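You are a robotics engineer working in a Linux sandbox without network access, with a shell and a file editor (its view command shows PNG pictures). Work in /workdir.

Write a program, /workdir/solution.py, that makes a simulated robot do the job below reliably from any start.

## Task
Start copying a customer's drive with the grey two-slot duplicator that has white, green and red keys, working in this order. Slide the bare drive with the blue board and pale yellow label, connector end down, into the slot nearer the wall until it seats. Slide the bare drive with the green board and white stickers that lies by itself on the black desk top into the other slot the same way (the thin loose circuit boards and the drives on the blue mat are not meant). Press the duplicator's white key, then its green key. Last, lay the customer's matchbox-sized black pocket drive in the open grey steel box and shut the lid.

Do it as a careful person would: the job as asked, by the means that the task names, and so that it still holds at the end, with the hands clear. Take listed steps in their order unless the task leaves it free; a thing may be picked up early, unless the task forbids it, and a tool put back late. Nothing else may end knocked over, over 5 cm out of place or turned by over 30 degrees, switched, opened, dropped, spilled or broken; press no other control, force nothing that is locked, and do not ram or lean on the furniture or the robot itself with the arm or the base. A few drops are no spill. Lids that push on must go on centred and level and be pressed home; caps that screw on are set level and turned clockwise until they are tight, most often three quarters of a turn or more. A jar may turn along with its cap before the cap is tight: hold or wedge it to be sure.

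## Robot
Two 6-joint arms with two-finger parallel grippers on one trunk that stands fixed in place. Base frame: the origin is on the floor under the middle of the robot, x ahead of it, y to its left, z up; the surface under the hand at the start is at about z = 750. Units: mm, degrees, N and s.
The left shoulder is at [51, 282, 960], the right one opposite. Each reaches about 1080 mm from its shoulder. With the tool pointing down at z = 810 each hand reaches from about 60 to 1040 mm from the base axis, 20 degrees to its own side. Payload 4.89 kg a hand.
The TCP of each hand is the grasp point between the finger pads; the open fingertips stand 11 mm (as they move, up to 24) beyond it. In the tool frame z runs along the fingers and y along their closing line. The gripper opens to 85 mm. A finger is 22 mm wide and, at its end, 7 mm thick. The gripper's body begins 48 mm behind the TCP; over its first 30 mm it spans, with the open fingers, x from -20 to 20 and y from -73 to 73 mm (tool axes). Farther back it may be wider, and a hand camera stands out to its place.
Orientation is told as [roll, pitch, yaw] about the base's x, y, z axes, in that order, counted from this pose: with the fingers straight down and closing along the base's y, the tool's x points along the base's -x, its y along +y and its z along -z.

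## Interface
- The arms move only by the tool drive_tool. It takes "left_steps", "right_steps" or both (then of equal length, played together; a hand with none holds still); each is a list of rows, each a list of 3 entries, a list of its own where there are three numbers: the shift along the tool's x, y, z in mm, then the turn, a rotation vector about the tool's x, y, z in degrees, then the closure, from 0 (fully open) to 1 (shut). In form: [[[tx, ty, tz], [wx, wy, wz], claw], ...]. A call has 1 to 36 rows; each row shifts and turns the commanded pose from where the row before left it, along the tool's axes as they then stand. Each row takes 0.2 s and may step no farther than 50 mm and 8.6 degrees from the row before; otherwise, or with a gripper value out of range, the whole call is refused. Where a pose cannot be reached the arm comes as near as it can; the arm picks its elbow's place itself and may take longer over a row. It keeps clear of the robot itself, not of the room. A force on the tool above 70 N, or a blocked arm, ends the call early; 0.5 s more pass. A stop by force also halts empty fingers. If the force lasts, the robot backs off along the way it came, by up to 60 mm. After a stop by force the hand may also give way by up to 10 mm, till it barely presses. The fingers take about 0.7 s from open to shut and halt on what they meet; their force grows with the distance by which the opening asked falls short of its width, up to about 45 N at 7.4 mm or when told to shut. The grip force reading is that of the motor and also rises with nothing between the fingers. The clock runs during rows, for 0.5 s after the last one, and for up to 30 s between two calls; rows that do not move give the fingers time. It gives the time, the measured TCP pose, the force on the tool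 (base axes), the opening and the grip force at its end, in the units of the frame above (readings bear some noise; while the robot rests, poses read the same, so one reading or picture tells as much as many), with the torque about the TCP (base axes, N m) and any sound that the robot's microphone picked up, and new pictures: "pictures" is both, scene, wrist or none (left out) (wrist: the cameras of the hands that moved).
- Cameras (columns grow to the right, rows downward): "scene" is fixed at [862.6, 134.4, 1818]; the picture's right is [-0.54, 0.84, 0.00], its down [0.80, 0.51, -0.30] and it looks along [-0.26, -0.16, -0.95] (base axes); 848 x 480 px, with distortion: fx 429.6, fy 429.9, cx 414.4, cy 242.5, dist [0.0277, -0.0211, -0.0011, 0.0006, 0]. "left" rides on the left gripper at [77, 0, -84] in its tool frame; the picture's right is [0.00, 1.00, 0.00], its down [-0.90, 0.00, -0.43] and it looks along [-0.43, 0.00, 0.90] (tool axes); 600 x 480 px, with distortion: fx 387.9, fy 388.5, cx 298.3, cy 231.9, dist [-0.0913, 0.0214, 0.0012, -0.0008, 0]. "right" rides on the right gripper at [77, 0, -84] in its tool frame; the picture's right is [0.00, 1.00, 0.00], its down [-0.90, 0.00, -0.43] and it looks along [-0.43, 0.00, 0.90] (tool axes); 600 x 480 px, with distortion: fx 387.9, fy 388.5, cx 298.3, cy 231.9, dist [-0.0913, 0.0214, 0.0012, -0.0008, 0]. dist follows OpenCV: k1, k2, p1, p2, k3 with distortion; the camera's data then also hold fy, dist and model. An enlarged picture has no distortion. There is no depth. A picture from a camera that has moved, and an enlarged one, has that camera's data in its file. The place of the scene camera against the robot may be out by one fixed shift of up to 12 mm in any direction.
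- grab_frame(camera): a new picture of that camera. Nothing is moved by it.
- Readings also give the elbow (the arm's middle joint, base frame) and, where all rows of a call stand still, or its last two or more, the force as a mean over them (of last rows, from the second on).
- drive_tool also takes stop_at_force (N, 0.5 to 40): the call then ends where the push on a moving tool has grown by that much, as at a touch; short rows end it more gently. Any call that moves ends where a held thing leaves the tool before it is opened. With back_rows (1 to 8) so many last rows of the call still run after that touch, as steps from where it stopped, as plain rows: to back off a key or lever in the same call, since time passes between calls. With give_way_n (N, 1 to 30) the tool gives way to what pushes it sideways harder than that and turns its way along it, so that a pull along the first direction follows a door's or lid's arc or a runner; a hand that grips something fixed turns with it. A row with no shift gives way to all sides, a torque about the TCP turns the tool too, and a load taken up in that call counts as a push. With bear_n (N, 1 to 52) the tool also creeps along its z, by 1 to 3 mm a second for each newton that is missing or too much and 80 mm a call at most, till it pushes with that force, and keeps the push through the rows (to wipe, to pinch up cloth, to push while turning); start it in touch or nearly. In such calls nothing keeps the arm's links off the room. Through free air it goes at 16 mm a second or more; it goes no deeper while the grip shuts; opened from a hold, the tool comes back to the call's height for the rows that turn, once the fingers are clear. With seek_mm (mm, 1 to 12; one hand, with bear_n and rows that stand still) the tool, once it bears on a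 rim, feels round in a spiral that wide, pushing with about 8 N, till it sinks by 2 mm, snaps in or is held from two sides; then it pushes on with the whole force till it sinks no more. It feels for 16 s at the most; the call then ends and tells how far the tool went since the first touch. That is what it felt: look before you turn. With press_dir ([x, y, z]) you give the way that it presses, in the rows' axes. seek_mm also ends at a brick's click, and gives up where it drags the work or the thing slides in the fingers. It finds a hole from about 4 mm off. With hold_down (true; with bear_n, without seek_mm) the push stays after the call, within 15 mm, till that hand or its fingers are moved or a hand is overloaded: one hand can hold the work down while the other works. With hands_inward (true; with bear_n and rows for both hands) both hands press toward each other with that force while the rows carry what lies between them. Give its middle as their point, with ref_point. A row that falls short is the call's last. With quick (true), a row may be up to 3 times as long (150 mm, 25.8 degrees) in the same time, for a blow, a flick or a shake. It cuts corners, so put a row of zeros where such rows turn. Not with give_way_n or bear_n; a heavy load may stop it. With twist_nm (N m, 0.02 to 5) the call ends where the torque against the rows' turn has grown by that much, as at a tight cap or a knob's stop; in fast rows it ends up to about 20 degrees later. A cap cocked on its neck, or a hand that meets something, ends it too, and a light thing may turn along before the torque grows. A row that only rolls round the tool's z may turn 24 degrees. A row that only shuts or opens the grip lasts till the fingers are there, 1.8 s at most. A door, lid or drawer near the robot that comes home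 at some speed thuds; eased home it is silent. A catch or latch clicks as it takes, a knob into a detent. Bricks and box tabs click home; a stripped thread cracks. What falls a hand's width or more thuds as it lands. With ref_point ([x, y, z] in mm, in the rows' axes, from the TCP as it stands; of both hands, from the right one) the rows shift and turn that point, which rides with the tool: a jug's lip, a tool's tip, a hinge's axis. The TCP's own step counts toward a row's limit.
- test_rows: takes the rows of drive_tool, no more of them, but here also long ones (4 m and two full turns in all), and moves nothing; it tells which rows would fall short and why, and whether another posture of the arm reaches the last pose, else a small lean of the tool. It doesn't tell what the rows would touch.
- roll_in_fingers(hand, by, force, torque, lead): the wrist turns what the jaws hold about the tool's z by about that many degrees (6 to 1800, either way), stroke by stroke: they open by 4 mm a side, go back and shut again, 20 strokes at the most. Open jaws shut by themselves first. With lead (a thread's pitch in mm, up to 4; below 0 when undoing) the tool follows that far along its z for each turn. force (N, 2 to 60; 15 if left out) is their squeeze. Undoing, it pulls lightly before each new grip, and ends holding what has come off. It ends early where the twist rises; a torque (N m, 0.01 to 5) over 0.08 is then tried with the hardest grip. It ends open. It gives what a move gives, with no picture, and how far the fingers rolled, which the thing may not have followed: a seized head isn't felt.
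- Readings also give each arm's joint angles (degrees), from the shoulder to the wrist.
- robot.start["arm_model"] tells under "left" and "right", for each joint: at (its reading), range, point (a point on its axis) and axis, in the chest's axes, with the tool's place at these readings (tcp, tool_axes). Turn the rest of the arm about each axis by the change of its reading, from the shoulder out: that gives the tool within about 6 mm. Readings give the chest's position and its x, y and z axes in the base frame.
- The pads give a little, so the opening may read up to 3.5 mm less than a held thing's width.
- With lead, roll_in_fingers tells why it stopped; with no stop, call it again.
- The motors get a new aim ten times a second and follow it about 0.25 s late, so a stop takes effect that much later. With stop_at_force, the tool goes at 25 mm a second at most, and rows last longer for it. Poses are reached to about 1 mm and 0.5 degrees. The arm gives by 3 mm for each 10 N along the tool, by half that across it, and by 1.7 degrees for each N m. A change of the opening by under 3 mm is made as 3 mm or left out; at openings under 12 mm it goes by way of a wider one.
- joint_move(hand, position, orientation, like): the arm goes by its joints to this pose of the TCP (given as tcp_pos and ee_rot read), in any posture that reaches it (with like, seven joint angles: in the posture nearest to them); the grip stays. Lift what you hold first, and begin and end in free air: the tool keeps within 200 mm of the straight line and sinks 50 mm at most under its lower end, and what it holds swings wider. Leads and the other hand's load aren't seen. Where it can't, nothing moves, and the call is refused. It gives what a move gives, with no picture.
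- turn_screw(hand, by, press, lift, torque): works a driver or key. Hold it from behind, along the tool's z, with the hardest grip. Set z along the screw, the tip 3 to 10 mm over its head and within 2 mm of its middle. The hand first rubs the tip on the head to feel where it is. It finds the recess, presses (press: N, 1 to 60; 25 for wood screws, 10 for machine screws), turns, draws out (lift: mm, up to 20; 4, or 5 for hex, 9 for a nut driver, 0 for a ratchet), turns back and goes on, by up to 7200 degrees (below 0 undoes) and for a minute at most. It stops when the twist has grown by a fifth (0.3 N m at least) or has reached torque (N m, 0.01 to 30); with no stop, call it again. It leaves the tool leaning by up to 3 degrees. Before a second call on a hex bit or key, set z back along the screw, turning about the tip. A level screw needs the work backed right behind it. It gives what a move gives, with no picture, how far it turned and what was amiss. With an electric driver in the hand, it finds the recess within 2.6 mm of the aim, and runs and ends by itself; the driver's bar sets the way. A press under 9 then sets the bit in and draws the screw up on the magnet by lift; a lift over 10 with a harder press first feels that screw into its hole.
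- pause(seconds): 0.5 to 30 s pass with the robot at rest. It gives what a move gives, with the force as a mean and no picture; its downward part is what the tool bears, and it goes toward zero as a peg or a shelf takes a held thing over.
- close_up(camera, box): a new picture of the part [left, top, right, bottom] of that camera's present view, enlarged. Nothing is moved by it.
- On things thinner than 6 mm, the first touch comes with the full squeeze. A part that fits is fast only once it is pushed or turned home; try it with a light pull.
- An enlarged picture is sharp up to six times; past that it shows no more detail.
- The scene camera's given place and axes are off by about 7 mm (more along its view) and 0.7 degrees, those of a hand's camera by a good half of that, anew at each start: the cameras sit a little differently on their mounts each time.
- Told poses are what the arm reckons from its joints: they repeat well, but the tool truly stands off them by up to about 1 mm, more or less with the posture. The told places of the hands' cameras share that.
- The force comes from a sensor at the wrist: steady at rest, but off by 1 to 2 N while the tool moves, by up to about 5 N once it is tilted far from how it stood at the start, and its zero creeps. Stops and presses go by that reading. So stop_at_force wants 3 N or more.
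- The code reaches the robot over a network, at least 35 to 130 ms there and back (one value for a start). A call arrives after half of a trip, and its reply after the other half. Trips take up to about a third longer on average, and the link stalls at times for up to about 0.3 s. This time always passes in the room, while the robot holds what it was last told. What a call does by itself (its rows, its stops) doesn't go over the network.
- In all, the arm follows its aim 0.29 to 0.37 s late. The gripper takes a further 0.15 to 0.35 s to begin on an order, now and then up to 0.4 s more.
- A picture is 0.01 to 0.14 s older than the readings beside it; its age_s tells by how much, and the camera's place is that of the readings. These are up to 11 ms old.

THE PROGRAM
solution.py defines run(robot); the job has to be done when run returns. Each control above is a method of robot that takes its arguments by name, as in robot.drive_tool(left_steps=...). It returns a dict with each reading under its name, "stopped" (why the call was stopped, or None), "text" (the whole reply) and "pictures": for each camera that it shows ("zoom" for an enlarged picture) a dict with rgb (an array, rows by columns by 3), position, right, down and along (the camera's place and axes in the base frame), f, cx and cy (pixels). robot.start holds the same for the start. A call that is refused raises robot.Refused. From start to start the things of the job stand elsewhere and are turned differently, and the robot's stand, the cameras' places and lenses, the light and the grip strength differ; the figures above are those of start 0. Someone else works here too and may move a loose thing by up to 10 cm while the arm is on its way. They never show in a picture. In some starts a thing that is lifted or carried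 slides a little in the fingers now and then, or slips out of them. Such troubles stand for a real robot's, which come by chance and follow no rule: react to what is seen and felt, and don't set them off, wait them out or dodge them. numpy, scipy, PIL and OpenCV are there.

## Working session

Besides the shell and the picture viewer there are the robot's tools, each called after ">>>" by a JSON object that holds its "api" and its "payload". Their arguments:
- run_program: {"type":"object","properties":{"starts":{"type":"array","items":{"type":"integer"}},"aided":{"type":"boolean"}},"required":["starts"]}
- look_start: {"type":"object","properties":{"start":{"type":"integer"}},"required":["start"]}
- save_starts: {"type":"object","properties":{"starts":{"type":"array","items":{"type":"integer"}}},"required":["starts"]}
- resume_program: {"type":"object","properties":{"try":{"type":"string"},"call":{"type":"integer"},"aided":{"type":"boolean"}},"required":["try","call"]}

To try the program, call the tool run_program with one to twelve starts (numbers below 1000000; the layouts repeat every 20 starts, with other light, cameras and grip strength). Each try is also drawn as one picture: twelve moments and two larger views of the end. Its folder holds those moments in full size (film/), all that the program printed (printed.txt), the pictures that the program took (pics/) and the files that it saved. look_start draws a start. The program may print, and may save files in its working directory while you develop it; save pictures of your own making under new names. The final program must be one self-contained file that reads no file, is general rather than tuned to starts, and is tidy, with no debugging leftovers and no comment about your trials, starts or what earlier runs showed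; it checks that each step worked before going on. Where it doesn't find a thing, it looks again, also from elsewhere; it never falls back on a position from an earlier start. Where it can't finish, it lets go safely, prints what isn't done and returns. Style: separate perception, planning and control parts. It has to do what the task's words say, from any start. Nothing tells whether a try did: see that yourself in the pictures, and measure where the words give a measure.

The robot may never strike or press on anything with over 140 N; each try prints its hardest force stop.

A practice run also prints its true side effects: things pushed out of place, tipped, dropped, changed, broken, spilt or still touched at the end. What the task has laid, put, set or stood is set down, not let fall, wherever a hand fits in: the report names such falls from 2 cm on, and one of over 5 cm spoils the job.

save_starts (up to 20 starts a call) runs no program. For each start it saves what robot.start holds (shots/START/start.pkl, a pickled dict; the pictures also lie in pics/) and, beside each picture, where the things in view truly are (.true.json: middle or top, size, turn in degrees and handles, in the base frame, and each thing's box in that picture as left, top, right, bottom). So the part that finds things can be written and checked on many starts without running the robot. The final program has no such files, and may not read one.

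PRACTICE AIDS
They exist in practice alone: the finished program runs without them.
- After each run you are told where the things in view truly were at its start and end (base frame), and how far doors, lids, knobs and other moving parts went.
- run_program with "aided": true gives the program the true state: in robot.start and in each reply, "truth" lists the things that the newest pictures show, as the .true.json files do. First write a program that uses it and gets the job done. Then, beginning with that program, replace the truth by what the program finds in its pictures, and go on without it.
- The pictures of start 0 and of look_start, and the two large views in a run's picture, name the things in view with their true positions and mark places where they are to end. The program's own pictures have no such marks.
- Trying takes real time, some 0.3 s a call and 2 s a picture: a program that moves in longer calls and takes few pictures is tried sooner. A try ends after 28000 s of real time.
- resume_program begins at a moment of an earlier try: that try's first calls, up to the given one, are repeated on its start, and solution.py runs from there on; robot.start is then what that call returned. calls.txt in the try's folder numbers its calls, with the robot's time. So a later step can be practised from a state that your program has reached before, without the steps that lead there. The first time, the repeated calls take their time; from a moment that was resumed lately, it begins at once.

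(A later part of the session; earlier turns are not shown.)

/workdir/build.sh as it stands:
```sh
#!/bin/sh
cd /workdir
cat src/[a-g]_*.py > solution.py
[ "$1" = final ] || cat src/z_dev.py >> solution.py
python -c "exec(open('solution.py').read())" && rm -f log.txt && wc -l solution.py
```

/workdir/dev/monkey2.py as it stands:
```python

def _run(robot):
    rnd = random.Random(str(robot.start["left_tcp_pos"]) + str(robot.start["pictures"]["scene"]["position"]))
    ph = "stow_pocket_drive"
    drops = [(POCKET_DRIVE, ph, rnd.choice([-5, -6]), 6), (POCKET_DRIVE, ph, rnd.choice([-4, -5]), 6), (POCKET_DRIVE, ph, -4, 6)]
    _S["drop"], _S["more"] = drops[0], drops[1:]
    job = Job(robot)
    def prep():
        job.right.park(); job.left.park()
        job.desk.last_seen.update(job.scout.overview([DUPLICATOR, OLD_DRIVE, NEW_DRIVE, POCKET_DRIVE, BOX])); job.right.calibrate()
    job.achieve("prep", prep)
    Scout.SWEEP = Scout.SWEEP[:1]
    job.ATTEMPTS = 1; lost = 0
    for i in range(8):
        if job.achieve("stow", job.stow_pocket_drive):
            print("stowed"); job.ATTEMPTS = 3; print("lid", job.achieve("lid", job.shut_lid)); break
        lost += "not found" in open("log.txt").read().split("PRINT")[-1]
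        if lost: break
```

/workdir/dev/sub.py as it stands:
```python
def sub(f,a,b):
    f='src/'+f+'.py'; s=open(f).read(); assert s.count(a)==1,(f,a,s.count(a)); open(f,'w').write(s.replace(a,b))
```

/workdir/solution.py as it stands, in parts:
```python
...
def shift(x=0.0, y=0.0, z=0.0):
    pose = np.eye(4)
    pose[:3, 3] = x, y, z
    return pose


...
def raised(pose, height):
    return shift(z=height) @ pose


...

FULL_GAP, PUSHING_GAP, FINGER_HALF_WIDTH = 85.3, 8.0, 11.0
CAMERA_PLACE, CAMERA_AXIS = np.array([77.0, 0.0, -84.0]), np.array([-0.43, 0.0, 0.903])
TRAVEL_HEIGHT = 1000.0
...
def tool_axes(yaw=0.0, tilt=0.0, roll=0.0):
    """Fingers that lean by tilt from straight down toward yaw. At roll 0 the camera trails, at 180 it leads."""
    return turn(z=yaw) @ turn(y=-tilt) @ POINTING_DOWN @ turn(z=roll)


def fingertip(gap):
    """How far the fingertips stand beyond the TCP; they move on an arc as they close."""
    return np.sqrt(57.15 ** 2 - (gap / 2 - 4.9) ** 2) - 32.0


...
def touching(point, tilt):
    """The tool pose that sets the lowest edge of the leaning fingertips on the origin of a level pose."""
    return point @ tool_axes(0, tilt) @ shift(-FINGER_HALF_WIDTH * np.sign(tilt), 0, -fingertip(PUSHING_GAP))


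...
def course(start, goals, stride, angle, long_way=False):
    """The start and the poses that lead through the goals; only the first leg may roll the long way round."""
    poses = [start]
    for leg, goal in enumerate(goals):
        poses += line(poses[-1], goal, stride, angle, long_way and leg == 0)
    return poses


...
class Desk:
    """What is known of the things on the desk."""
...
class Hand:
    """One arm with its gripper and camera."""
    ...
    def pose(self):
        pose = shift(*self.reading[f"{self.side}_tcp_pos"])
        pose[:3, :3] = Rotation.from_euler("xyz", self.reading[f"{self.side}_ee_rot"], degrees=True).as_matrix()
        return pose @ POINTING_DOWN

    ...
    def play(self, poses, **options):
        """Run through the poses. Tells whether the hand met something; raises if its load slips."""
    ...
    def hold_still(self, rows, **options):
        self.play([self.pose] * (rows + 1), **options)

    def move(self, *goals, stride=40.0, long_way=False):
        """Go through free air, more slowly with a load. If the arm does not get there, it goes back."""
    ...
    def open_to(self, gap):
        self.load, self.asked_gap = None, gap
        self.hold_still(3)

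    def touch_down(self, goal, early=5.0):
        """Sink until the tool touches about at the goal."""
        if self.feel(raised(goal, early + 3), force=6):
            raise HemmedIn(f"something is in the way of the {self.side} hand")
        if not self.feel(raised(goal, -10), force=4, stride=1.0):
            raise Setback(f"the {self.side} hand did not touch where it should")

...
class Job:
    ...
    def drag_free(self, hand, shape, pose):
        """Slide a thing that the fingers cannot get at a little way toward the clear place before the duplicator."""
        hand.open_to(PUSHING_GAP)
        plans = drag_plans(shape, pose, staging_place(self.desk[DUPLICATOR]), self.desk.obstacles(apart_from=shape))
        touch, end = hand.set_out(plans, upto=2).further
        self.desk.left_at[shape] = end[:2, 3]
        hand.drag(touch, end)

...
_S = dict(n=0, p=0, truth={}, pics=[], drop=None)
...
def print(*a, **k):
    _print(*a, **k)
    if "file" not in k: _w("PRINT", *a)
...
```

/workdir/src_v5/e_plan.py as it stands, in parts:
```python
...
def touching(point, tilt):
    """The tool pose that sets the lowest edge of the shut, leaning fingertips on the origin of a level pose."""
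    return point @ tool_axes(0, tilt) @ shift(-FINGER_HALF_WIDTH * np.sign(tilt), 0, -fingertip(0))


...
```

```bash
cd /workdir; cat > dev/exp5.py <<'E'

def _run(robot):
    desk = Desk(); hand = Hand(robot, "right", desk)
    sign = -1
    for gap, mode in [(8, 0)] * 4 + [(8, 1)] * 14:
        hand.open_to(gap); hand.hold_still(3)
        if hand.pose[2, 3] > 900: hand.move(shift(360, -90, 900) @ tool_axes())
        hand.hold_still(1, pictures="wrist")
        t = _S["truth"]["small pocket drive"]
        touch = touching(shift(t["centre"][0] + 3, t["centre"][1] + 10, 760), 0)
        hand.move(raised(touch, 20))
        out = []
        def note():
            s = hand.reading["stopped"] or ""
            out.append(s + str(hand.reading["right_ft_force"]) if "passed" in s else hand.reading["right_ft_force"][2])
        hand.touch_down(touch, early=5)
        if mode == 0:
            hand.hold_still(6, bear_n=6); note()
            hand.play(course(hand.pose, [shift(y=sign * 30) @ hand.pose], 3.0, 2.0), bear_n=6); note()
        else:
            low = raised(hand.pose, -1.0)
            hand.play(course(hand.pose, [low, shift(y=sign * 30) @ low], 3.0, 2.0)); note()
        hand.play(course(hand.pose, [raised(hand.pose, 30)], 10.0, 2.0)); note()
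        hand.move(raised(hand.pose, 40))
        print(mode, t["centre"], out); sign = -sign
E
./build.sh; cat dev/exp5.py >> solution.py
```

```text
1805 solution.py
```

>>> {"api": "resume_program", "payload": {"try": "031_start216", "call": 80, "aided": true}}

```text
start 216: the program ran to its end; ended at 445 s after 168 calls; force stops 1, the hardest at 70 N; side effects: none; picture: runs/035_start216/film.png
truly, at the start (base frame, mm): old customer drive middle [850.0, 50.0, 755.0], turned 90.0 degrees; duplicator's source bay top [1048.0, 50.0, 772.0], turned -90.0 degrees; new blank drive middle [690.0, 90.0, 755.0], turned 90.0 degrees; duplicator's target bay top [1014.0, 50.0, 772.0], turned -90.0 degrees; duplicator power key middle [985.0, 94.0, 809.0], slid to -0.0 (shut 0.0, open 2.0); duplicator clone key middle [985.0, 50.0, 809.0], slid to -0.0 (shut 0.0, open 2.0); small pocket drive middle [854.0, -140.0, 755.0], turned -90.0 degrees; steel drive box top [373.0, -11.0, 753.0], turned -97.0 degrees; steel box lid middle [461.0, -22.0, 854.0], turned to 110.0 degrees (shut 0.0, open 110.0); monitor power button middle [807.0, 411.0, 971.0], slid to -0.0 (shut 0.0, open 1.0); box lock screw middle [473.0, -28.0, 898.0], turned to -0.0 degrees (shut 0.0, open 90.0); mouse menu button middle [625.0, 422.0, 787.0], slid to -0.0 (shut 0.0, open 1.0); mouse main button middle [624.0, 446.0, 787.0], slid to -0.0 (shut 0.0, open 1.0); mouse wheel middle [627.0, 434.0, 783.0], turned to 0.0 degrees (shut 0.0, open 360.0); black wireless mouse middle [599.0, 432.0, 772.0], turned -86.0 degrees; black adapter plug middle [545.0, 244.0, 754.0], turned -160.0 degrees
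truly, at the end (base frame, mm): old customer drive middle [850.0, 50.0, 755.0], turned 90.0 degrees; duplicator's source bay top [1048.0, 50.0, 772.0], turned -90.0 degrees; new blank drive middle [690.0, 90.0, 755.0], turned 90.0 degrees; duplicator's target bay top [1014.0, 50.0, 772.0], turned -90.0 degrees; duplicator power key middle [985.0, 94.0, 809.0], slid to -0.0 (shut 0.0, open 2.0); duplicator clone key middle [985.0, 50.0, 809.0], slid to -0.0 (shut 0.0, open 2.0); small pocket drive middle [353.0, -184.0, 755.0], turned -95.0 degrees; steel drive box top [373.0, -11.0, 753.0], turned -97.0 degrees; steel box lid middle [461.0, -21.0, 854.0], turned to 110.0 degrees (shut 0.0, open 110.0); steel drive box middle [366.0, -10.0, 767.0], turned -97.0 degrees; folded blue wiping cloth middle [590.0, -135.0, 753.0], its own corners [[503.0, -71.0, 751.0], [503.0, -78.0, 753.0], [507.0, -76.0, 754.0], [511.0, -73.0, 756.0]], 27% lying open; marker pen middle [525.0, 90.0, 759.0], turned -84.0 degrees; kitchen scale tare button middle [533.0, -399.0, 769.0], slid to -0.0 (shut 0.0, open 2.0); kitchen scale middle [625.0, -355.0, 759.0], turned -97.0 degrees; mouse main button middle [624.0, 446.0, 787.0], slid to -0.0 (shut 0.0, open 1.0); mouse menu button middle [625.0, 422.0, 787.0], slid to -0.0 (shut 0.0, open 1.0)
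truly, parts that move: duplicator power key slides from 0 (shut) to 2 (open) mm: -0 at the start, -0 to -0 on the way, -0 at the end; duplicator clone key slides from 0 (shut) to 2 (open) mm: -0 at the start, -0 to -0 on the way, -0 at the end; steel box lid turns from 0 (shut) to 110 (open) degrees: 110 at the start, 110 to 110 on the way, 110 at the end; monitor power button slides from 0 (shut) to 1 (open) mm: -0 at the start, -0 to -0 on the way, -0 at the end; box lock screw turns from 0 (shut) to 90 (open) degrees: -0 at the start, -0 to -0 on the way, -0 at the end; mouse menu button slides from 0 (shut) to 1 (open) mm: -0 at the start, -0 to -0 on the way, -0 at the end; mouse main button slides from 0 (shut) to 1 (open) mm: -0 at the start, -0 to -0 on the way, -0 at the end; mouse wheel turns from 0 (shut) to 360 (open) degrees: 0 at the start, 0 to 0 on the way, 0 at the end
0 [357.0, -89.0, 755.0] [5.5, 5.4, -0.7]
0 [357.0, -117.0, 755.0] [5.4, 6.2, -0.9]
0 [359.0, -100.0, 755.0] [5.9, 7.1, -0.6]
0 [359.0, -127.0, 755.0] [5.9, -0.4, -0.3]
1 [359.0, -122.0, 755.0] [2.7, -0.6]
1 [358.0, -151.0, 755.0] ['stopped in row 7 (right hand): the force on the tool passed its limit at 70 N (the readings are from after the stop); the commanded pose is now the measured one[-1.2, -0.8, -0.8]', -0.6]
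1 [358.0, -148.0, 755.0] [3.2, -0.9]
1 [358.0, -177.0, 755.0] [2.6, -0.6]
1 [356.0, -162.0, 755.0] [2.6, -0.1]
1 [356.0, -191.0, 755.0] [2.4, -0.6]
1 [357.0, -166.0, 755.0] [2.5, -0.6]
1 [357.0, -194.0, 755.0] [2.9, -0.3]
1 [357.0, -166.0, 755.0] [2.8, -0.6]
1 [357.0, -194.0, 755.0] [3.1, -0.8]
1 [357.0, -164.0, 755.0] [2.2, -0.2]
1 [357.0, -194.0, 755.0] [3.2, -0.6]
1 [356.0, -164.0, 755.0] [2.1, -0.6]
1 [356.0, -194.0, 755.0] [-0.2, -0.2]
```

```bash
cd /workdir; python - <<'E'
exec(open('dev/sub.py').read())
sub('e_plan','FULL_GAP, PUSHING_GAP, FINGER_HALF_WIDTH = 85.3, 8.0, 11.0\n','FULL_GAP, DRAGGING_GAP, FINGER_HALF_WIDTH = 85.3, 8.0, 11.0\n')
sub('e_plan','''sets the lowest edge of the leaning fingertips on''','''sets the lowest edge of the shut, leaning fingertips on''')
sub('e_plan','-fingertip(PUSHING_GAP))','-fingertip(0))')
sub('g_job','''        hand.open_to(PUSHING_GAP)
        plans''','''        hand.open_to(DRAGGING_GAP)
        plans''')
sub('g_job','PUSHING_GAP','0')
E
./build.sh; awk 'length>120' src/[a-g]*.py; cat dev/monkey2.py >> solution.py
```

```text
1805 solution.py
```

>>> {"api": "run_program", "payload": {"starts": [226,229,230,231], "aided": true}}

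```text
start 226: the program ran to its end; ended at 513 s after 233 calls; force stops 0; side effects: none; picture: runs/036_start226/film.png
truly, at the start (base frame, mm): old customer drive middle [850.0, 50.0, 755.0], turned 90.0 degrees; duplicator's source bay top [1048.0, 50.0, 772.0], turned -90.0 degrees; new blank drive middle [690.0, 90.0, 755.0], turned 90.0 degrees; duplicator's target bay top [1014.0, 50.0, 772.0], turned -90.0 degrees; duplicator power key middle [985.0, 94.0, 809.0], slid to -0.0 (shut 0.0, open 2.0); duplicator clone key middle [985.0, 50.0, 809.0], slid to -0.0 (shut 0.0, open 2.0); small pocket drive middle [854.0, -140.0, 755.0], turned -90.0 degrees; steel drive box top [396.0, -124.0, 753.0], turned -36.0 degrees; steel box lid middle [449.0, -53.0, 854.0], turned to 110.0 degrees (shut 0.0, open 110.0); box lock screw middle [460.0, -46.0, 898.0], turned to -0.0 degrees (shut 0.0, open 90.0); kitchen scale middle [625.0, -355.0, 759.0], turned -97.0 degrees; kitchen scale tare button middle [533.0, -399.0, 769.0], slid to -0.0 (shut 0.0, open 2.0); rubber stamp middle [810.0, -415.0, 788.0], turned -85.0 degrees; black adapter plug middle [545.0, 244.0, 754.0], turned -160.0 degrees; marker pen middle [525.0, 90.0, 759.0], turned -84.0 degrees; white screw pot middle [750.0, -235.0, 770.0], turned -90.0 degrees
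truly, at the end (base frame, mm): old customer drive middle [850.0, 50.0, 755.0], turned 90.0 degrees; duplicator's source bay top [1048.0, 50.0, 772.0], turned -90.0 degrees; new blank drive middle [690.0, 90.0, 755.0], turned 90.0 degrees; duplicator's target bay top [1014.0, 50.0, 772.0], turned -90.0 degrees; duplicator power key middle [985.0, 94.0, 809.0], slid to -0.0 (shut 0.0, open 2.0); duplicator clone key middle [985.0, 50.0, 809.0], slid to -0.0 (shut 0.0, open 2.0); small pocket drive middle [397.0, -126.0, 757.0], turned -37.0 degrees; steel drive box top [399.0, -123.0, 753.0], turned -36.0 degrees; steel box lid middle [392.0, -132.0, 786.0], turned to -0.0 degrees (shut 0.0, open 110.0); box lock screw middle [369.0, -171.0, 783.0], turned to 0.0 degrees (shut 0.0, open 90.0); steel drive box middle [395.0, -129.0, 767.0], turned -36.0 degrees; marker pen middle [525.0, 90.0, 759.0], turned -84.0 degrees; folded blue wiping cloth middle [590.0, -135.0, 753.0], its own corners [[503.0, -71.0, 751.0], [503.0, -78.0, 753.0], [507.0, -76.0, 754.0], [511.0, -73.0, 756.0]], 27% lying open; mouse main button middle [624.0, 446.0, 787.0], slid to -0.0 (shut 0.0, open 1.0); mouse menu button middle [625.0, 422.0, 787.0], slid to -0.0 (shut 0.0, open 1.0); keyboard right arrow key middle [564.0, 528.0, 771.0], slid to -0.0 (shut 0.0, open 3.0)
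truly, parts that move: duplicator power key slides from 0 (shut) to 2 (open) mm: -0 at the start, -0 to -0 on the way, -0 at the end; duplicator clone key slides from 0 (shut) to 2 (open) mm: -0 at the start, -0 to -0 on the way, -0 at the end; steel box lid turns from 0 (shut) to 110 (open) degrees: 110 at the start, -0 to 110 on the way, -0 at the end; box lock screw turns from 0 (shut) to 90 (open) degrees: -0 at the start, -0 to -0 on the way, 0 at the end; kitchen scale tare button slides from 0 (shut) to 2 (open) mm: -0 at the start, -0 to -0 on the way, -0 at the end; mouse main button slides from 0 (shut) to 1 (open) mm: -0 at the start, -0 to -0 on the way, -0 at the end; mouse menu button slides from 0 (shut) to 1 (open) mm: -0 at the start, -0 to -0 on the way, -0 at the end; keyboard right arrow key slides from 0 (shut) to 3 (open) mm: -0 at the start, -0 to -0 on the way, -0 at the end
Setback while trying to stow: the pocket drive slipped out of the fingers
Setback while trying to stow: the pocket drive slipped out of the fingers
Setback while trying to stow: the pocket drive is not to be seen where it was
Setback while trying to stow: the pocket drive slipped out of the fingers
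stowed
lid True

start 229: the program ran to its end; ended at 487 s after 229 calls; force stops 0; side effects: none; picture: runs/036_start229/film.png
truly, at the start (base frame, mm): old customer drive middle [850.0, 50.0, 755.0], turned 90.0 degrees; duplicator's source bay top [1041.0, 50.0, 772.0], turned -84.0 degrees; new blank drive middle [690.0, 90.0, 755.0], turned 90.0 degrees; duplicator's target bay top [1007.0, 46.0, 772.0], turned -84.0 degrees; duplicator power key middle [974.0, 87.0, 809.0], slid to -0.0 (shut 0.0, open 2.0); duplicator clone key middle [978.0, 43.0, 809.0], slid to -0.0 (shut 0.0, open 2.0); small pocket drive middle [854.0, -140.0, 755.0], turned -90.0 degrees; steel drive box top [388.0, 9.0, 753.0], turned -138.0 degrees; steel box lid middle [447.0, -57.0, 854.0], turned to 110.0 degrees (shut 0.0, open 110.0); box lock screw middle [452.0, -69.0, 898.0], turned to -0.0 degrees (shut 0.0, open 90.0); kitchen scale middle [625.0, -355.0, 759.0], turned -97.0 degrees; folded blue wiping cloth middle [590.0, -135.0, 753.0], its own corners [[503.0, -71.0, 751.0], [503.0, -78.0, 753.0], [507.0, -76.0, 754.0], [511.0, -73.0, 756.0]], 27% lying open; kitchen scale tare button middle [533.0, -399.0, 769.0], slid to -0.0 (shut 0.0, open 2.0); monitor power button middle [807.0, 411.0, 971.0], slid to -0.0 (shut 0.0, open 1.0); black adapter plug middle [545.0, 244.0, 754.0], turned -160.0 degrees; white screw pot middle [750.0, -235.0, 770.0], turned -90.0 degrees
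truly, at the end (base frame, mm): old customer drive middle [850.0, 50.0, 755.0], turned 90.0 degrees; duplicator's source bay top [1041.0, 50.0, 772.0], turned -84.0 degrees; new blank drive middle [690.0, 90.0, 755.0], turned 90.0 degrees; duplicator's target bay top [1007.0, 46.0, 772.0], turned -84.0 degrees; duplicator power key middle [974.0, 87.0, 809.0], slid to -0.0 (shut 0.0, open 2.0); duplicator clone key middle [978.0, 43.0, 809.0], slid to -0.0 (shut 0.0, open 2.0); small pocket drive middle [385.0, 13.0, 757.0], turned 69.0 degrees; steel drive box top [387.0, 8.0, 753.0], turned -138.0 degrees; steel box lid middle [380.0, 16.0, 786.0], turned to -0.0 degrees (shut 0.0, open 110.0); box lock screw middle [346.0, 47.0, 783.0], turned to 0.0 degrees (shut 0.0, open 90.0); steel drive box middle [382.0, 13.0, 767.0], turned -138.0 degrees; marker pen middle [525.0, 90.0, 759.0], turned -84.0 degrees; folded blue wiping cloth middle [590.0, -135.0, 753.0], its own corners [[503.0, -71.0, 751.0], [503.0, -78.0, 753.0], [507.0, -76.0, 754.0], [511.0, -73.0, 756.0]], 27% lying open; black rubber bumper middle [632.0, 158.0, 753.0], turned 10.0 degrees; black rubber bumper middle [620.0, 180.0, 753.0], turned -60.0 degrees; black adapter plug middle [545.0, 244.0, 754.0], turned -160.0 degrees
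truly, parts that move: duplicator power key slides from 0 (shut) to 2 (open) mm: -0 at the start, -0 to -0 on the way, -0 at the end; duplicator clone key slides from 0 (shut) to 2 (open) mm: -0 at the start, -0 to -0 on the way, -0 at the end; steel box lid turns from 0 (shut) to 110 (open) degrees: 110 at the start, -0 to 110 on the way, -0 at the end; box lock screw turns from 0 (shut) to 90 (open) degrees: -0 at the start, -0 to -0 on the way, 0 at the end; kitchen scale tare button slides from 0 (shut) to 2 (open) mm: -0 at the start, -0 to -0 on the way, -0 at the end; monitor power button slides from 0 (shut) to 1 (open) mm: -0 at the start, -0 to -0 on the way, -0 at the end; mouse menu button slides from 0 (shut) to 1 (open) mm: -0 at the start, -0 to -0 on the way, -0 at the end; mouse wheel turns from 0 (shut) to 360 (open) degrees: 0 at the start, 0 to 0 on the way, 0 at the end
Setback while trying to stow: the pocket drive slipped out of the fingers
Setback while trying to stow: the pocket drive slipped out of the fingers
Setback while trying to stow: the pocket drive slipped out of the fingers
Setback while trying to stow: the right hand has no way to its goal
Setback while trying to stow: the pocket drive is not to be seen where it was
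stowed
lid True

start 230: the program ran to its end; ended at 422 s after 202 calls; force stops 0; side effects: none; picture: runs/036_start230/film.png
truly, at the start (base frame, mm): old customer drive middle [850.0, 100.0, 755.0], turned 90.0 degrees; duplicator's source bay top [1048.0, 100.0, 772.0], turned -90.0 degrees; new blank drive middle [690.0, 140.0, 755.0], turned 90.0 degrees; duplicator's target bay top [1014.0, 100.0, 772.0], turned -90.0 degrees; duplicator power key middle [985.0, 144.0, 809.0], slid to -0.0 (shut 0.0, open 2.0); duplicator clone key middle [985.0, 100.0, 809.0], slid to -0.0 (shut 0.0, open 2.0); small pocket drive middle [854.0, -90.0, 755.0], turned -90.0 degrees; steel drive box top [379.0, -79.0, 753.0], turned -129.0 degrees; steel box lid middle [448.0, -135.0, 854.0], turned to 110.0 degrees (shut 0.0, open 110.0); box lock screw middle [455.0, -146.0, 898.0], turned to -0.0 degrees (shut 0.0, open 90.0); kitchen scale tare button middle [533.0, -349.0, 769.0], slid to -0.0 (shut 0.0, open 2.0); marker pen middle [525.0, 140.0, 759.0], turned -84.0 degrees; kitchen scale middle [625.0, -305.0, 759.0], turned -97.0 degrees; black adapter plug middle [545.0, 294.0, 754.0], turned -160.0 degrees; black rubber bumper middle [620.0, 230.0, 753.0], turned -60.0 degrees; black rubber bumper middle [632.0, 208.0, 753.0], turned 10.0 degrees
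truly, at the end (base frame, mm): old customer drive middle [850.0, 100.0, 755.0], turned 90.0 degrees; duplicator's source bay top [1048.0, 100.0, 772.0], turned -90.0 degrees; new blank drive middle [690.0, 140.0, 755.0], turned 90.0 degrees; duplicator's target bay top [1014.0, 100.0, 772.0], turned -90.0 degrees; duplicator power key middle [985.0, 144.0, 809.0], slid to -0.0 (shut 0.0, open 2.0); duplicator clone key middle [985.0, 100.0, 809.0], slid to -0.0 (shut 0.0, open 2.0); small pocket drive middle [376.0, -78.0, 757.0], turned 52.0 degrees; steel drive box top [378.0, -81.0, 753.0], turned -128.0 degrees; steel box lid middle [370.0, -75.0, 786.0], turned to -0.0 degrees (shut 0.0, open 110.0); box lock screw middle [331.0, -50.0, 783.0], turned to 0.0 degrees (shut 0.0, open 90.0); steel drive box middle [373.0, -77.0, 767.0], turned -128.0 degrees; folded blue wiping cloth middle [590.0, -85.0, 753.0], its own corners [[503.0, -21.0, 751.0], [503.0, -28.0, 753.0], [507.0, -26.0, 754.0], [511.0, -23.0, 756.0]], 27% lying open; marker pen middle [525.0, 140.0, 759.0], turned -84.0 degrees; kitchen scale tare button middle [533.0, -349.0, 769.0], slid to -0.0 (shut 0.0, open 2.0); mouse menu button middle [625.0, 472.0, 787.0], slid to -0.0 (shut 0.0, open 1.0); mouse main button middle [624.0, 496.0, 787.0], slid to -0.0 (shut 0.0, open 1.0)
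truly, parts that move: duplicator power key slides from 0 (shut) to 2 (open) mm: -0 at the start, -0 to -0 on the way, -0 at the end; duplicator clone key slides from 0 (shut) to 2 (open) mm: -0 at the start, -0 to -0 on the way, -0 at the end; steel box lid turns from 0 (shut) to 110 (open) degrees: 110 at the start, -0 to 110 on the way, -0 at the end; box lock screw turns from 0 (shut) to 90 (open) degrees: -0 at the start, -0 to -0 on the way, 0 at the end; kitchen scale tare button slides from 0 (shut) to 2 (open) mm: -0 at the start, -0 to -0 on the way, -0 at the end; mouse menu button slides from 0 (shut) to 1 (open) mm: -0 at the start, -0 to -0 on the way, -0 at the end; mouse main button slides from 0 (shut) to 1 (open) mm: -0 at the start, -0 to -0 on the way, -0 at the end; mouse wheel turns from 0 (shut) to 360 (open) degrees: 0 at the start, 0 to 0 on the way, 0 at the end
Setback while trying to stow: the pocket drive slipped out of the fingers
Setback while trying to stow: the pocket drive is not to be seen where it was
Setback while trying to stow: the pocket drive slipped out of the fingers
Setback while trying to stow: the pocket drive slipped out of the fingers
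stowed
lid True

start 231: the program ran to its end; ended at 659 s after 271 calls; force stops 1, the hardest at 70 N; side effects: none; picture: runs/036_start231/film.png
truly, at the start (base frame, mm): old customer drive middle [850.0, 0.0, 755.0], turned 90.0 degrees; duplicator's source bay top [1029.0, -13.0, 772.0], turned -95.0 degrees; new blank drive middle [690.0, 40.0, 755.0], turned 90.0 degrees; duplicator's target bay top [995.0, -10.0, 772.0], turned -95.0 degrees; duplicator power key middle [970.0, 37.0, 809.0], slid to -0.0 (shut 0.0, open 2.0); duplicator clone key middle [966.0, -7.0, 809.0], slid to -0.0 (shut 0.0, open 2.0); small pocket drive middle [854.0, -190.0, 755.0], turned -90.0 degrees; steel drive box top [336.0, -131.0, 753.0], turned -122.0 degrees; steel box lid middle [411.0, -177.0, 854.0], turned to 110.0 degrees (shut 0.0, open 110.0); white screw pot middle [750.0, -285.0, 770.0], turned -90.0 degrees; black adapter plug middle [545.0, 194.0, 754.0], turned -160.0 degrees; kitchen scale middle [625.0, -405.0, 759.0], turned -97.0 degrees; spare screw middle [750.0, -292.0, 755.0], turned -97.0 degrees; spare screw middle [750.0, -278.0, 755.0], turned -84.0 degrees; spare screw middle [760.0, -278.0, 755.0], turned -89.0 degrees; black rubber bumper middle [620.0, 130.0, 753.0], turned -60.0 degrees
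truly, at the end (base frame, mm): old customer drive middle [850.0, 0.0, 755.0], turned 90.0 degrees; duplicator's source bay top [1029.0, -13.0, 772.0], turned -95.0 degrees; new blank drive middle [690.0, 40.0, 755.0], turned 90.0 degrees; duplicator's target bay top [995.0, -10.0, 772.0], turned -95.0 degrees; duplicator power key middle [970.0, 37.0, 809.0], slid to -0.0 (shut 0.0, open 2.0); duplicator clone key middle [966.0, -7.0, 809.0], slid to -0.0 (shut 0.0, open 2.0); small pocket drive middle [334.0, -127.0, 757.0], turned 102.0 degrees; steel drive box top [336.0, -131.0, 753.0], turned -122.0 degrees; steel box lid middle [328.0, -126.0, 786.0], turned to -0.0 degrees (shut 0.0, open 110.0); box lock screw middle [286.0, -106.0, 783.0], turned to 0.0 degrees (shut 0.0, open 90.0); steel drive box middle [330.0, -128.0, 767.0], turned -122.0 degrees; folded blue wiping cloth middle [590.0, -185.0, 753.0], its own corners [[503.0, -121.0, 751.0], [503.0, -128.0, 753.0], [507.0, -126.0, 754.0], [511.0, -123.0, 756.0]], 27% lying open; marker pen middle [525.0, 40.0, 759.0], turned -84.0 degrees; keyboard right arrow key middle [564.0, 478.0, 771.0], slid to -0.0 (shut 0.0, open 3.0); keyboard down arrow key middle [564.0, 497.0, 771.0], slid to -0.0 (shut 0.0, open 3.0); keyboard page down key middle [583.0, 478.0, 772.0], slid to -0.0 (shut 0.0, open 3.0)
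truly, parts that move: duplicator power key slides from 0 (shut) to 2 (open) mm: -0 at the start, -0 to -0 on the way, -0 at the end; duplicator clone key slides from 0 (shut) to 2 (open) mm: -0 at the start, -0 to -0 on the way, -0 at the end; steel box lid turns from 0 (shut) to 110 (open) degrees: 110 at the start, -0 to 110 on the way, -0 at the end; box lock screw turns from 0 (shut) to 90 (open) degrees: -0 at the start, -0 to -0 on the way, 0 at the end; mouse menu button slides from 0 (shut) to 1 (open) mm: -0 at the start, -0 to -0 on the way, -0 at the end; kitchen scale tare button slides from 0 (shut) to 2 (open) mm: -0 at the start, -0 to -0 on the way, -0 at the end; keyboard right arrow key slides from 0 (shut) to 3 (open) mm: -0 at the start, -0 to -0 on the way, -0 at the end; keyboard down arrow key slides from 0 (shut) to 3 (open) mm: -0 at the start, -0 to -0 on the way, -0 at the end
Setback while trying to stow: the pocket drive slipped out of the fingers
Setback while trying to stow: the pocket drive slipped out of the fingers
Setback while trying to stow: the right hand has no way to its goal
Setback while trying to stow: the pocket drive slipped out of the fingers
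Setback while trying to stow: the pocket drive is not to be seen where it was
Setback while trying to stow: the pocket drive is not to be seen where it was
stowed
lid True
```

```bash
cd /workdir; rm -rf src_v5; cp -r src src_v5; ./build.sh
```

```text
1805 solution.py
```

>>> {"api": "run_program", "payload": {"starts": [300,302,303,306,307,309,311,313,318,319], "aided": true}}

```text
start 300: the program ran to its end; ended at 486 s after 292 calls; force stops 0; side effects: none; picture: runs/037_start300/film.png
truly, at the start (base frame, mm): old customer drive middle [850.0, 50.0, 755.0], turned 90.0 degrees; duplicator's source bay top [1048.0, 50.0, 772.0], turned -90.0 degrees; new blank drive middle [690.0, 90.0, 755.0], turned 90.0 degrees; duplicator's target bay top [1014.0, 50.0, 772.0], turned -90.0 degrees; duplicator power key middle [985.0, 94.0, 809.0], slid to -0.0 (shut 0.0, open 2.0); duplicator clone key middle [985.0, 50.0, 809.0], slid to -0.0 (shut 0.0, open 2.0); small pocket drive middle [854.0, -140.0, 755.0], turned -90.0 degrees; steel drive box top [420.0, -107.0, 753.0], turned 176.0 degrees; steel box lid middle [414.0, -195.0, 854.0], turned to 110.0 degrees (shut 0.0, open 110.0); box lock screw middle [408.0, -208.0, 898.0], turned to -0.0 degrees (shut 0.0, open 90.0); free grey cable end middle [677.0, 245.0, 753.0], turned 172.0 degrees; black rubber bumper middle [620.0, 180.0, 753.0], turned -60.0 degrees; second grey cable end middle [712.0, 245.0, 753.0], turned -170.0 degrees; black rubber bumper middle [632.0, 158.0, 753.0], turned 10.0 degrees; black adapter plug middle [545.0, 244.0, 754.0], turned -160.0 degrees; mouse menu button middle [625.0, 422.0, 787.0], slid to -0.0 (shut 0.0, open 1.0)
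truly, at the end (base frame, mm): old customer drive middle [1047.0, 49.0, 822.0], turned -90.0 degrees; duplicator's source bay top [1048.0, 50.0, 772.0], turned -90.0 degrees; new blank drive middle [1013.0, 50.0, 822.0], turned -90.0 degrees; duplicator's target bay top [1014.0, 50.0, 772.0], turned -90.0 degrees; duplicator power key middle [985.0, 94.0, 809.0], slid to -0.0 (shut 0.0, open 2.0); duplicator clone key middle [985.0, 50.0, 809.0], slid to -0.0 (shut 0.0, open 2.0); small pocket drive middle [424.0, -99.0, 757.0], turned -90.0 degrees; steel drive box top [420.0, -107.0, 753.0], turned 176.0 degrees; steel box lid middle [420.0, -97.0, 786.0], turned to -0.0 degrees (shut 0.0, open 110.0); kitchen scale tare button middle [533.0, -399.0, 769.0], slid to -0.0 (shut 0.0, open 2.0); mouse menu button middle [625.0, 422.0, 787.0], slid to -0.0 (shut 0.0, open 1.0); mouse main button middle [624.0, 446.0, 787.0], slid to -0.0 (shut 0.0, open 1.0); keyboard right arrow key middle [564.0, 528.0, 771.0], slid to -0.0 (shut 0.0, open 3.0); black wireless mouse middle [599.0, 432.0, 772.0], turned -86.0 degrees; keyboard down arrow key middle [564.0, 547.0, 771.0], slid to -0.0 (shut 0.0, open 3.0); keyboard page down key middle [583.0, 528.0, 772.0], slid to -0.0 (shut 0.0, open 3.0)
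truly, parts that move: duplicator power key slides from 0 (shut) to 2 (open) mm: -0 at the start, -0 to 1.8 on the way, -0 at the end; duplicator clone key slides from 0 (shut) to 2 (open) mm: -0 at the start, -0 to 1.7 on the way, -0 at the end; steel box lid turns from 0 (shut) to 110 (open) degrees: 110 at the start, -0 to 110 on the way, -0 at the end; box lock screw turns from 0 (shut) to 90 (open) degrees: -0 at the start, -0 to -0 on the way, 0 at the end; mouse menu button slides from 0 (shut) to 1 (open) mm: -0 at the start, -0 to -0 on the way, -0 at the end; kitchen scale tare button slides from 0 (shut) to 2 (open) mm: -0 at the start, -0 to -0 on the way, -0 at the end; mouse main button slides from 0 (shut) to 1 (open) mm: -0 at the start, -0 to -0 on the way, -0 at the end; keyboard right arrow key slides from 0 (shut) to 3 (open) mm: -0 at the start, -0 to -0 on the way, -0 at the end
Setback while trying to seat the blue drive in the far slot: the blue drive slipped out of the fingers
All steps are done.

start 302: the program ran to its end; ended at 414 s after 233 calls; force stops 0; side effects: none; picture: runs/037_start302/film.png
truly, at the start (base frame, mm): old customer drive middle [850.0, 50.0, 755.0], turned 90.0 degrees; duplicator's source bay top [1048.0, 50.0, 772.0], turned -90.0 degrees; new blank drive middle [690.0, 90.0, 755.0], turned 90.0 degrees; duplicator's target bay top [1014.0, 50.0, 772.0], turned -90.0 degrees; duplicator power key middle [985.0, 94.0, 809.0], slid to -0.0 (shut 0.0, open 2.0); duplicator clone key middle [985.0, 50.0, 809.0], slid to -0.0 (shut 0.0, open 2.0); small pocket drive middle [854.0, -140.0, 755.0], turned -90.0 degrees; steel drive box top [387.0, -123.0, 753.0], turned -19.0 degrees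; steel box lid middle [416.0, -40.0, 854.0], turned to 110.0 degrees (shut 0.0, open 110.0); box lock screw middle [425.0, -29.0, 898.0], turned to -0.0 degrees (shut 0.0, open 90.0); folded blue wiping cloth middle [590.0, -135.0, 753.0], its own corners [[503.0, -71.0, 751.0], [503.0, -78.0, 753.0], [507.0, -76.0, 754.0], [511.0, -73.0, 756.0]], 27% lying open; white screw pot middle [750.0, -235.0, 770.0], turned -90.0 degrees; kitchen scale middle [625.0, -355.0, 759.0], turned -97.0 degrees; kitchen scale tare button middle [533.0, -399.0, 769.0], slid to -0.0 (shut 0.0, open 2.0); steel drive box middle [385.0, -130.0, 767.0], turned -19.0 degrees; job card middle [745.0, -50.0, 750.0], turned -6.0 degrees
truly, at the end (base frame, mm): old customer drive middle [1046.0, 50.0, 822.0], turned -90.0 degrees; duplicator's source bay top [1048.0, 50.0, 772.0], turned -90.0 degrees; new blank drive middle [1013.0, 50.0, 822.0], turned -90.0 degrees; duplicator's target bay top [1014.0, 50.0, 772.0], turned -90.0 degrees; duplicator power key middle [985.0, 94.0, 809.0], slid to -0.0 (shut 0.0, open 2.0); duplicator clone key middle [985.0, 50.0, 809.0], slid to -0.0 (shut 0.0, open 2.0); steel drive box top [387.0, -123.0, 753.0], turned -19.0 degrees; steel box lid middle [384.0, -133.0, 786.0], turned to -0.0 degrees (shut 0.0, open 110.0); kitchen scale tare button middle [533.0, -399.0, 769.0], slid to -0.0 (shut 0.0, open 2.0); mouse main button middle [624.0, 446.0, 787.0], slid to -0.0 (shut 0.0, open 1.0); mouse menu button middle [625.0, 422.0, 787.0], slid to -0.0 (shut 0.0, open 1.0); keyboard right arrow key middle [564.0, 528.0, 771.0], slid to -0.0 (shut 0.0, open 3.0); black wireless mouse middle [599.0, 432.0, 772.0], turned -86.0 degrees; keyboard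 down arrow key middle [564.0, 547.0, 771.0], slid to -0.0 (shut 0.0, open 3.0); keyboard page down key middle [583.0, 528.0, 772.0], slid to -0.0 (shut 0.0, open 3.0); keyboard up arrow key middle [583.0, 547.0, 772.0], slid to -0.0 (shut 0.0, open 3.0)
truly, parts that move: duplicator power key slides from 0 (shut) to 2 (open) mm: -0 at the start, -0 to 1.8 on the way, -0 at the end; duplicator clone key slides from 0 (shut) to 2 (open) mm: -0 at the start, -0 to 1.6 on the way, -0 at the end; steel box lid turns from 0 (shut) to 110 (open) degrees: 110 at the start, -0 to 110 on the way, -0 at the end; box lock screw turns from 0 (shut) to 90 (open) degrees: -0 at the start, -0 to -0 on the way, 0 at the end; kitchen scale tare button slides from 0 (shut) to 2 (open) mm: -0 at the start, -0 to -0 on the way, -0 at the end; mouse main button slides from 0 (shut) to 1 (open) mm: -0 at the start, -0 to -0 on the way, -0 at the end; mouse menu button slides from 0 (shut) to 1 (open) mm: -0 at the start, -0 to -0 on the way, -0 at the end; keyboard right arrow key slides from 0 (shut) to 3 (open) mm: -0 at the start, -0 to -0 on the way, -0 at the end
All steps are done.

start 303: the program ran to its end; ended at 1176 s after 258 calls; force stops 0; side effects: none; picture: runs/037_start303/film.png
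truly, at the start (base frame, mm): old customer drive middle [850.0, 50.0, 755.0], turned 90.0 degrees; duplicator's source bay top [1048.0, 50.0, 772.0], turned -90.0 degrees; new blank drive middle [690.0, 90.0, 755.0], turned 90.0 degrees; duplicator's target bay top [1014.0, 50.0, 772.0], turned -90.0 degrees; duplicator power key middle [985.0, 94.0, 809.0], slid to -0.0 (shut 0.0, open 2.0); duplicator clone key middle [985.0, 50.0, 809.0], slid to -0.0 (shut 0.0, open 2.0); small pocket drive middle [854.0, -140.0, 755.0], turned -90.0 degrees; steel drive box top [355.0, -33.0, 753.0], turned -78.0 degrees; steel box lid middle [441.0, -14.0, 854.0], turned to 110.0 degrees (shut 0.0, open 110.0); box lock screw middle [455.0, -16.0, 898.0], turned to -0.0 degrees (shut 0.0, open 90.0); kitchen scale middle [625.0, -355.0, 759.0], turned -97.0 degrees; folded blue wiping cloth middle [590.0, -135.0, 753.0], its own corners [[503.0, -71.0, 751.0], [503.0, -78.0, 753.0], [507.0, -76.0, 754.0], [511.0, -73.0, 756.0]], 27% lying open; kitchen scale tare button middle [533.0, -399.0, 769.0], slid to -0.0 (shut 0.0, open 2.0); white screw pot middle [750.0, -235.0, 770.0], turned -90.0 degrees; black adapter plug middle [545.0, 244.0, 754.0], turned -160.0 degrees; monitor power button middle [807.0, 411.0, 971.0], slid to -0.0 (shut 0.0, open 1.0)
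truly, at the end (base frame, mm): old customer drive middle [969.0, 141.0, 785.0], turned -156.0 degrees; duplicator's source bay top [1048.0, 50.0, 772.0], turned -90.0 degrees; new blank drive middle [690.0, 90.0, 755.0], turned 90.0 degrees; duplicator's target bay top [1014.0, 50.0, 772.0], turned -90.0 degrees; duplicator power key middle [985.0, 94.0, 809.0], slid to -0.0 (shut 0.0, open 2.0); duplicator clone key middle [985.0, 50.0, 809.0], slid to -0.0 (shut 0.0, open 2.0); small pocket drive middle [854.0, -140.0, 755.0], turned -90.0 degrees; steel drive box top [355.0, -33.0, 753.0], turned -78.0 degrees; steel box lid middle [441.0, -14.0, 854.0], turned to 110.0 degrees (shut 0.0, open 110.0); kitchen scale tare button middle [533.0, -399.0, 769.0], slid to -0.0 (shut 0.0, open 2.0); mouse menu button middle [625.0, 422.0, 787.0], slid to -0.0 (shut 0.0, open 1.0); mouse main button middle [624.0, 446.0, 787.0], slid to -0.0 (shut 0.0, open 1.0); keyboard right arrow key middle [564.0, 528.0, 771.0], slid to -0.0 (shut 0.0, open 3.0); black wireless mouse middle [599.0, 432.0, 772.0], turned -86.0 degrees; keyboard down arrow key middle [564.0, 547.0, 771.0], slid to -0.0 (shut 0.0, open 3.0); keyboard page down key middle [583.0, 528.0, 772.0], slid to -0.0 (shut 0.0, open 3.0)
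truly, parts that move: duplicator power key slides from 0 (shut) to 2 (open) mm: -0 at the start, -0 to -0 on the way, -0 at the end; duplicator clone key slides from 0 (shut) to 2 (open) mm: -0 at the start, -0 to -0 on the way, -0 at the end; steel box lid turns from 0 (shut) to 110 (open) degrees: 110 at the start, 110 to 110 on the way, 110 at the end; box lock screw turns from 0 (shut) to 90 (open) degrees: -0 at the start, -0 to -0 on the way, -0 at the end; kitchen scale tare button slides from 0 (shut) to 2 (open) mm: -0 at the start, -0 to -0 on the way, -0 at the end; monitor power button slides from 0 (shut) to 1 (open) mm: -0 at the start, -0 to -0 on the way, -0 at the end; mouse menu button slides from 0 (shut) to 1 (open) mm: -0 at the start, -0 to -0 on the way, -0 at the end; mouse main button slides from 0 (shut) to 1 (open) mm: -0 at the start, -0 to -0 on the way, -0 at the end
Setback while trying to seat the blue drive in the far slot: the blue drive is not to be seen where it was
Setback while trying to seat the blue drive in the far slot: the left hand has no way to its goal
Setback while trying to seat the blue drive in the far slot: the blue drive slipped out of the fingers
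Setback while trying to seat the blue drive in the far slot: the left hand has no way to its goal
Setback while trying to seat the blue drive in the far slot: the left hand has no way to its goal
Setback while trying to seat the blue drive in the far slot: the left hand has no way to its goal
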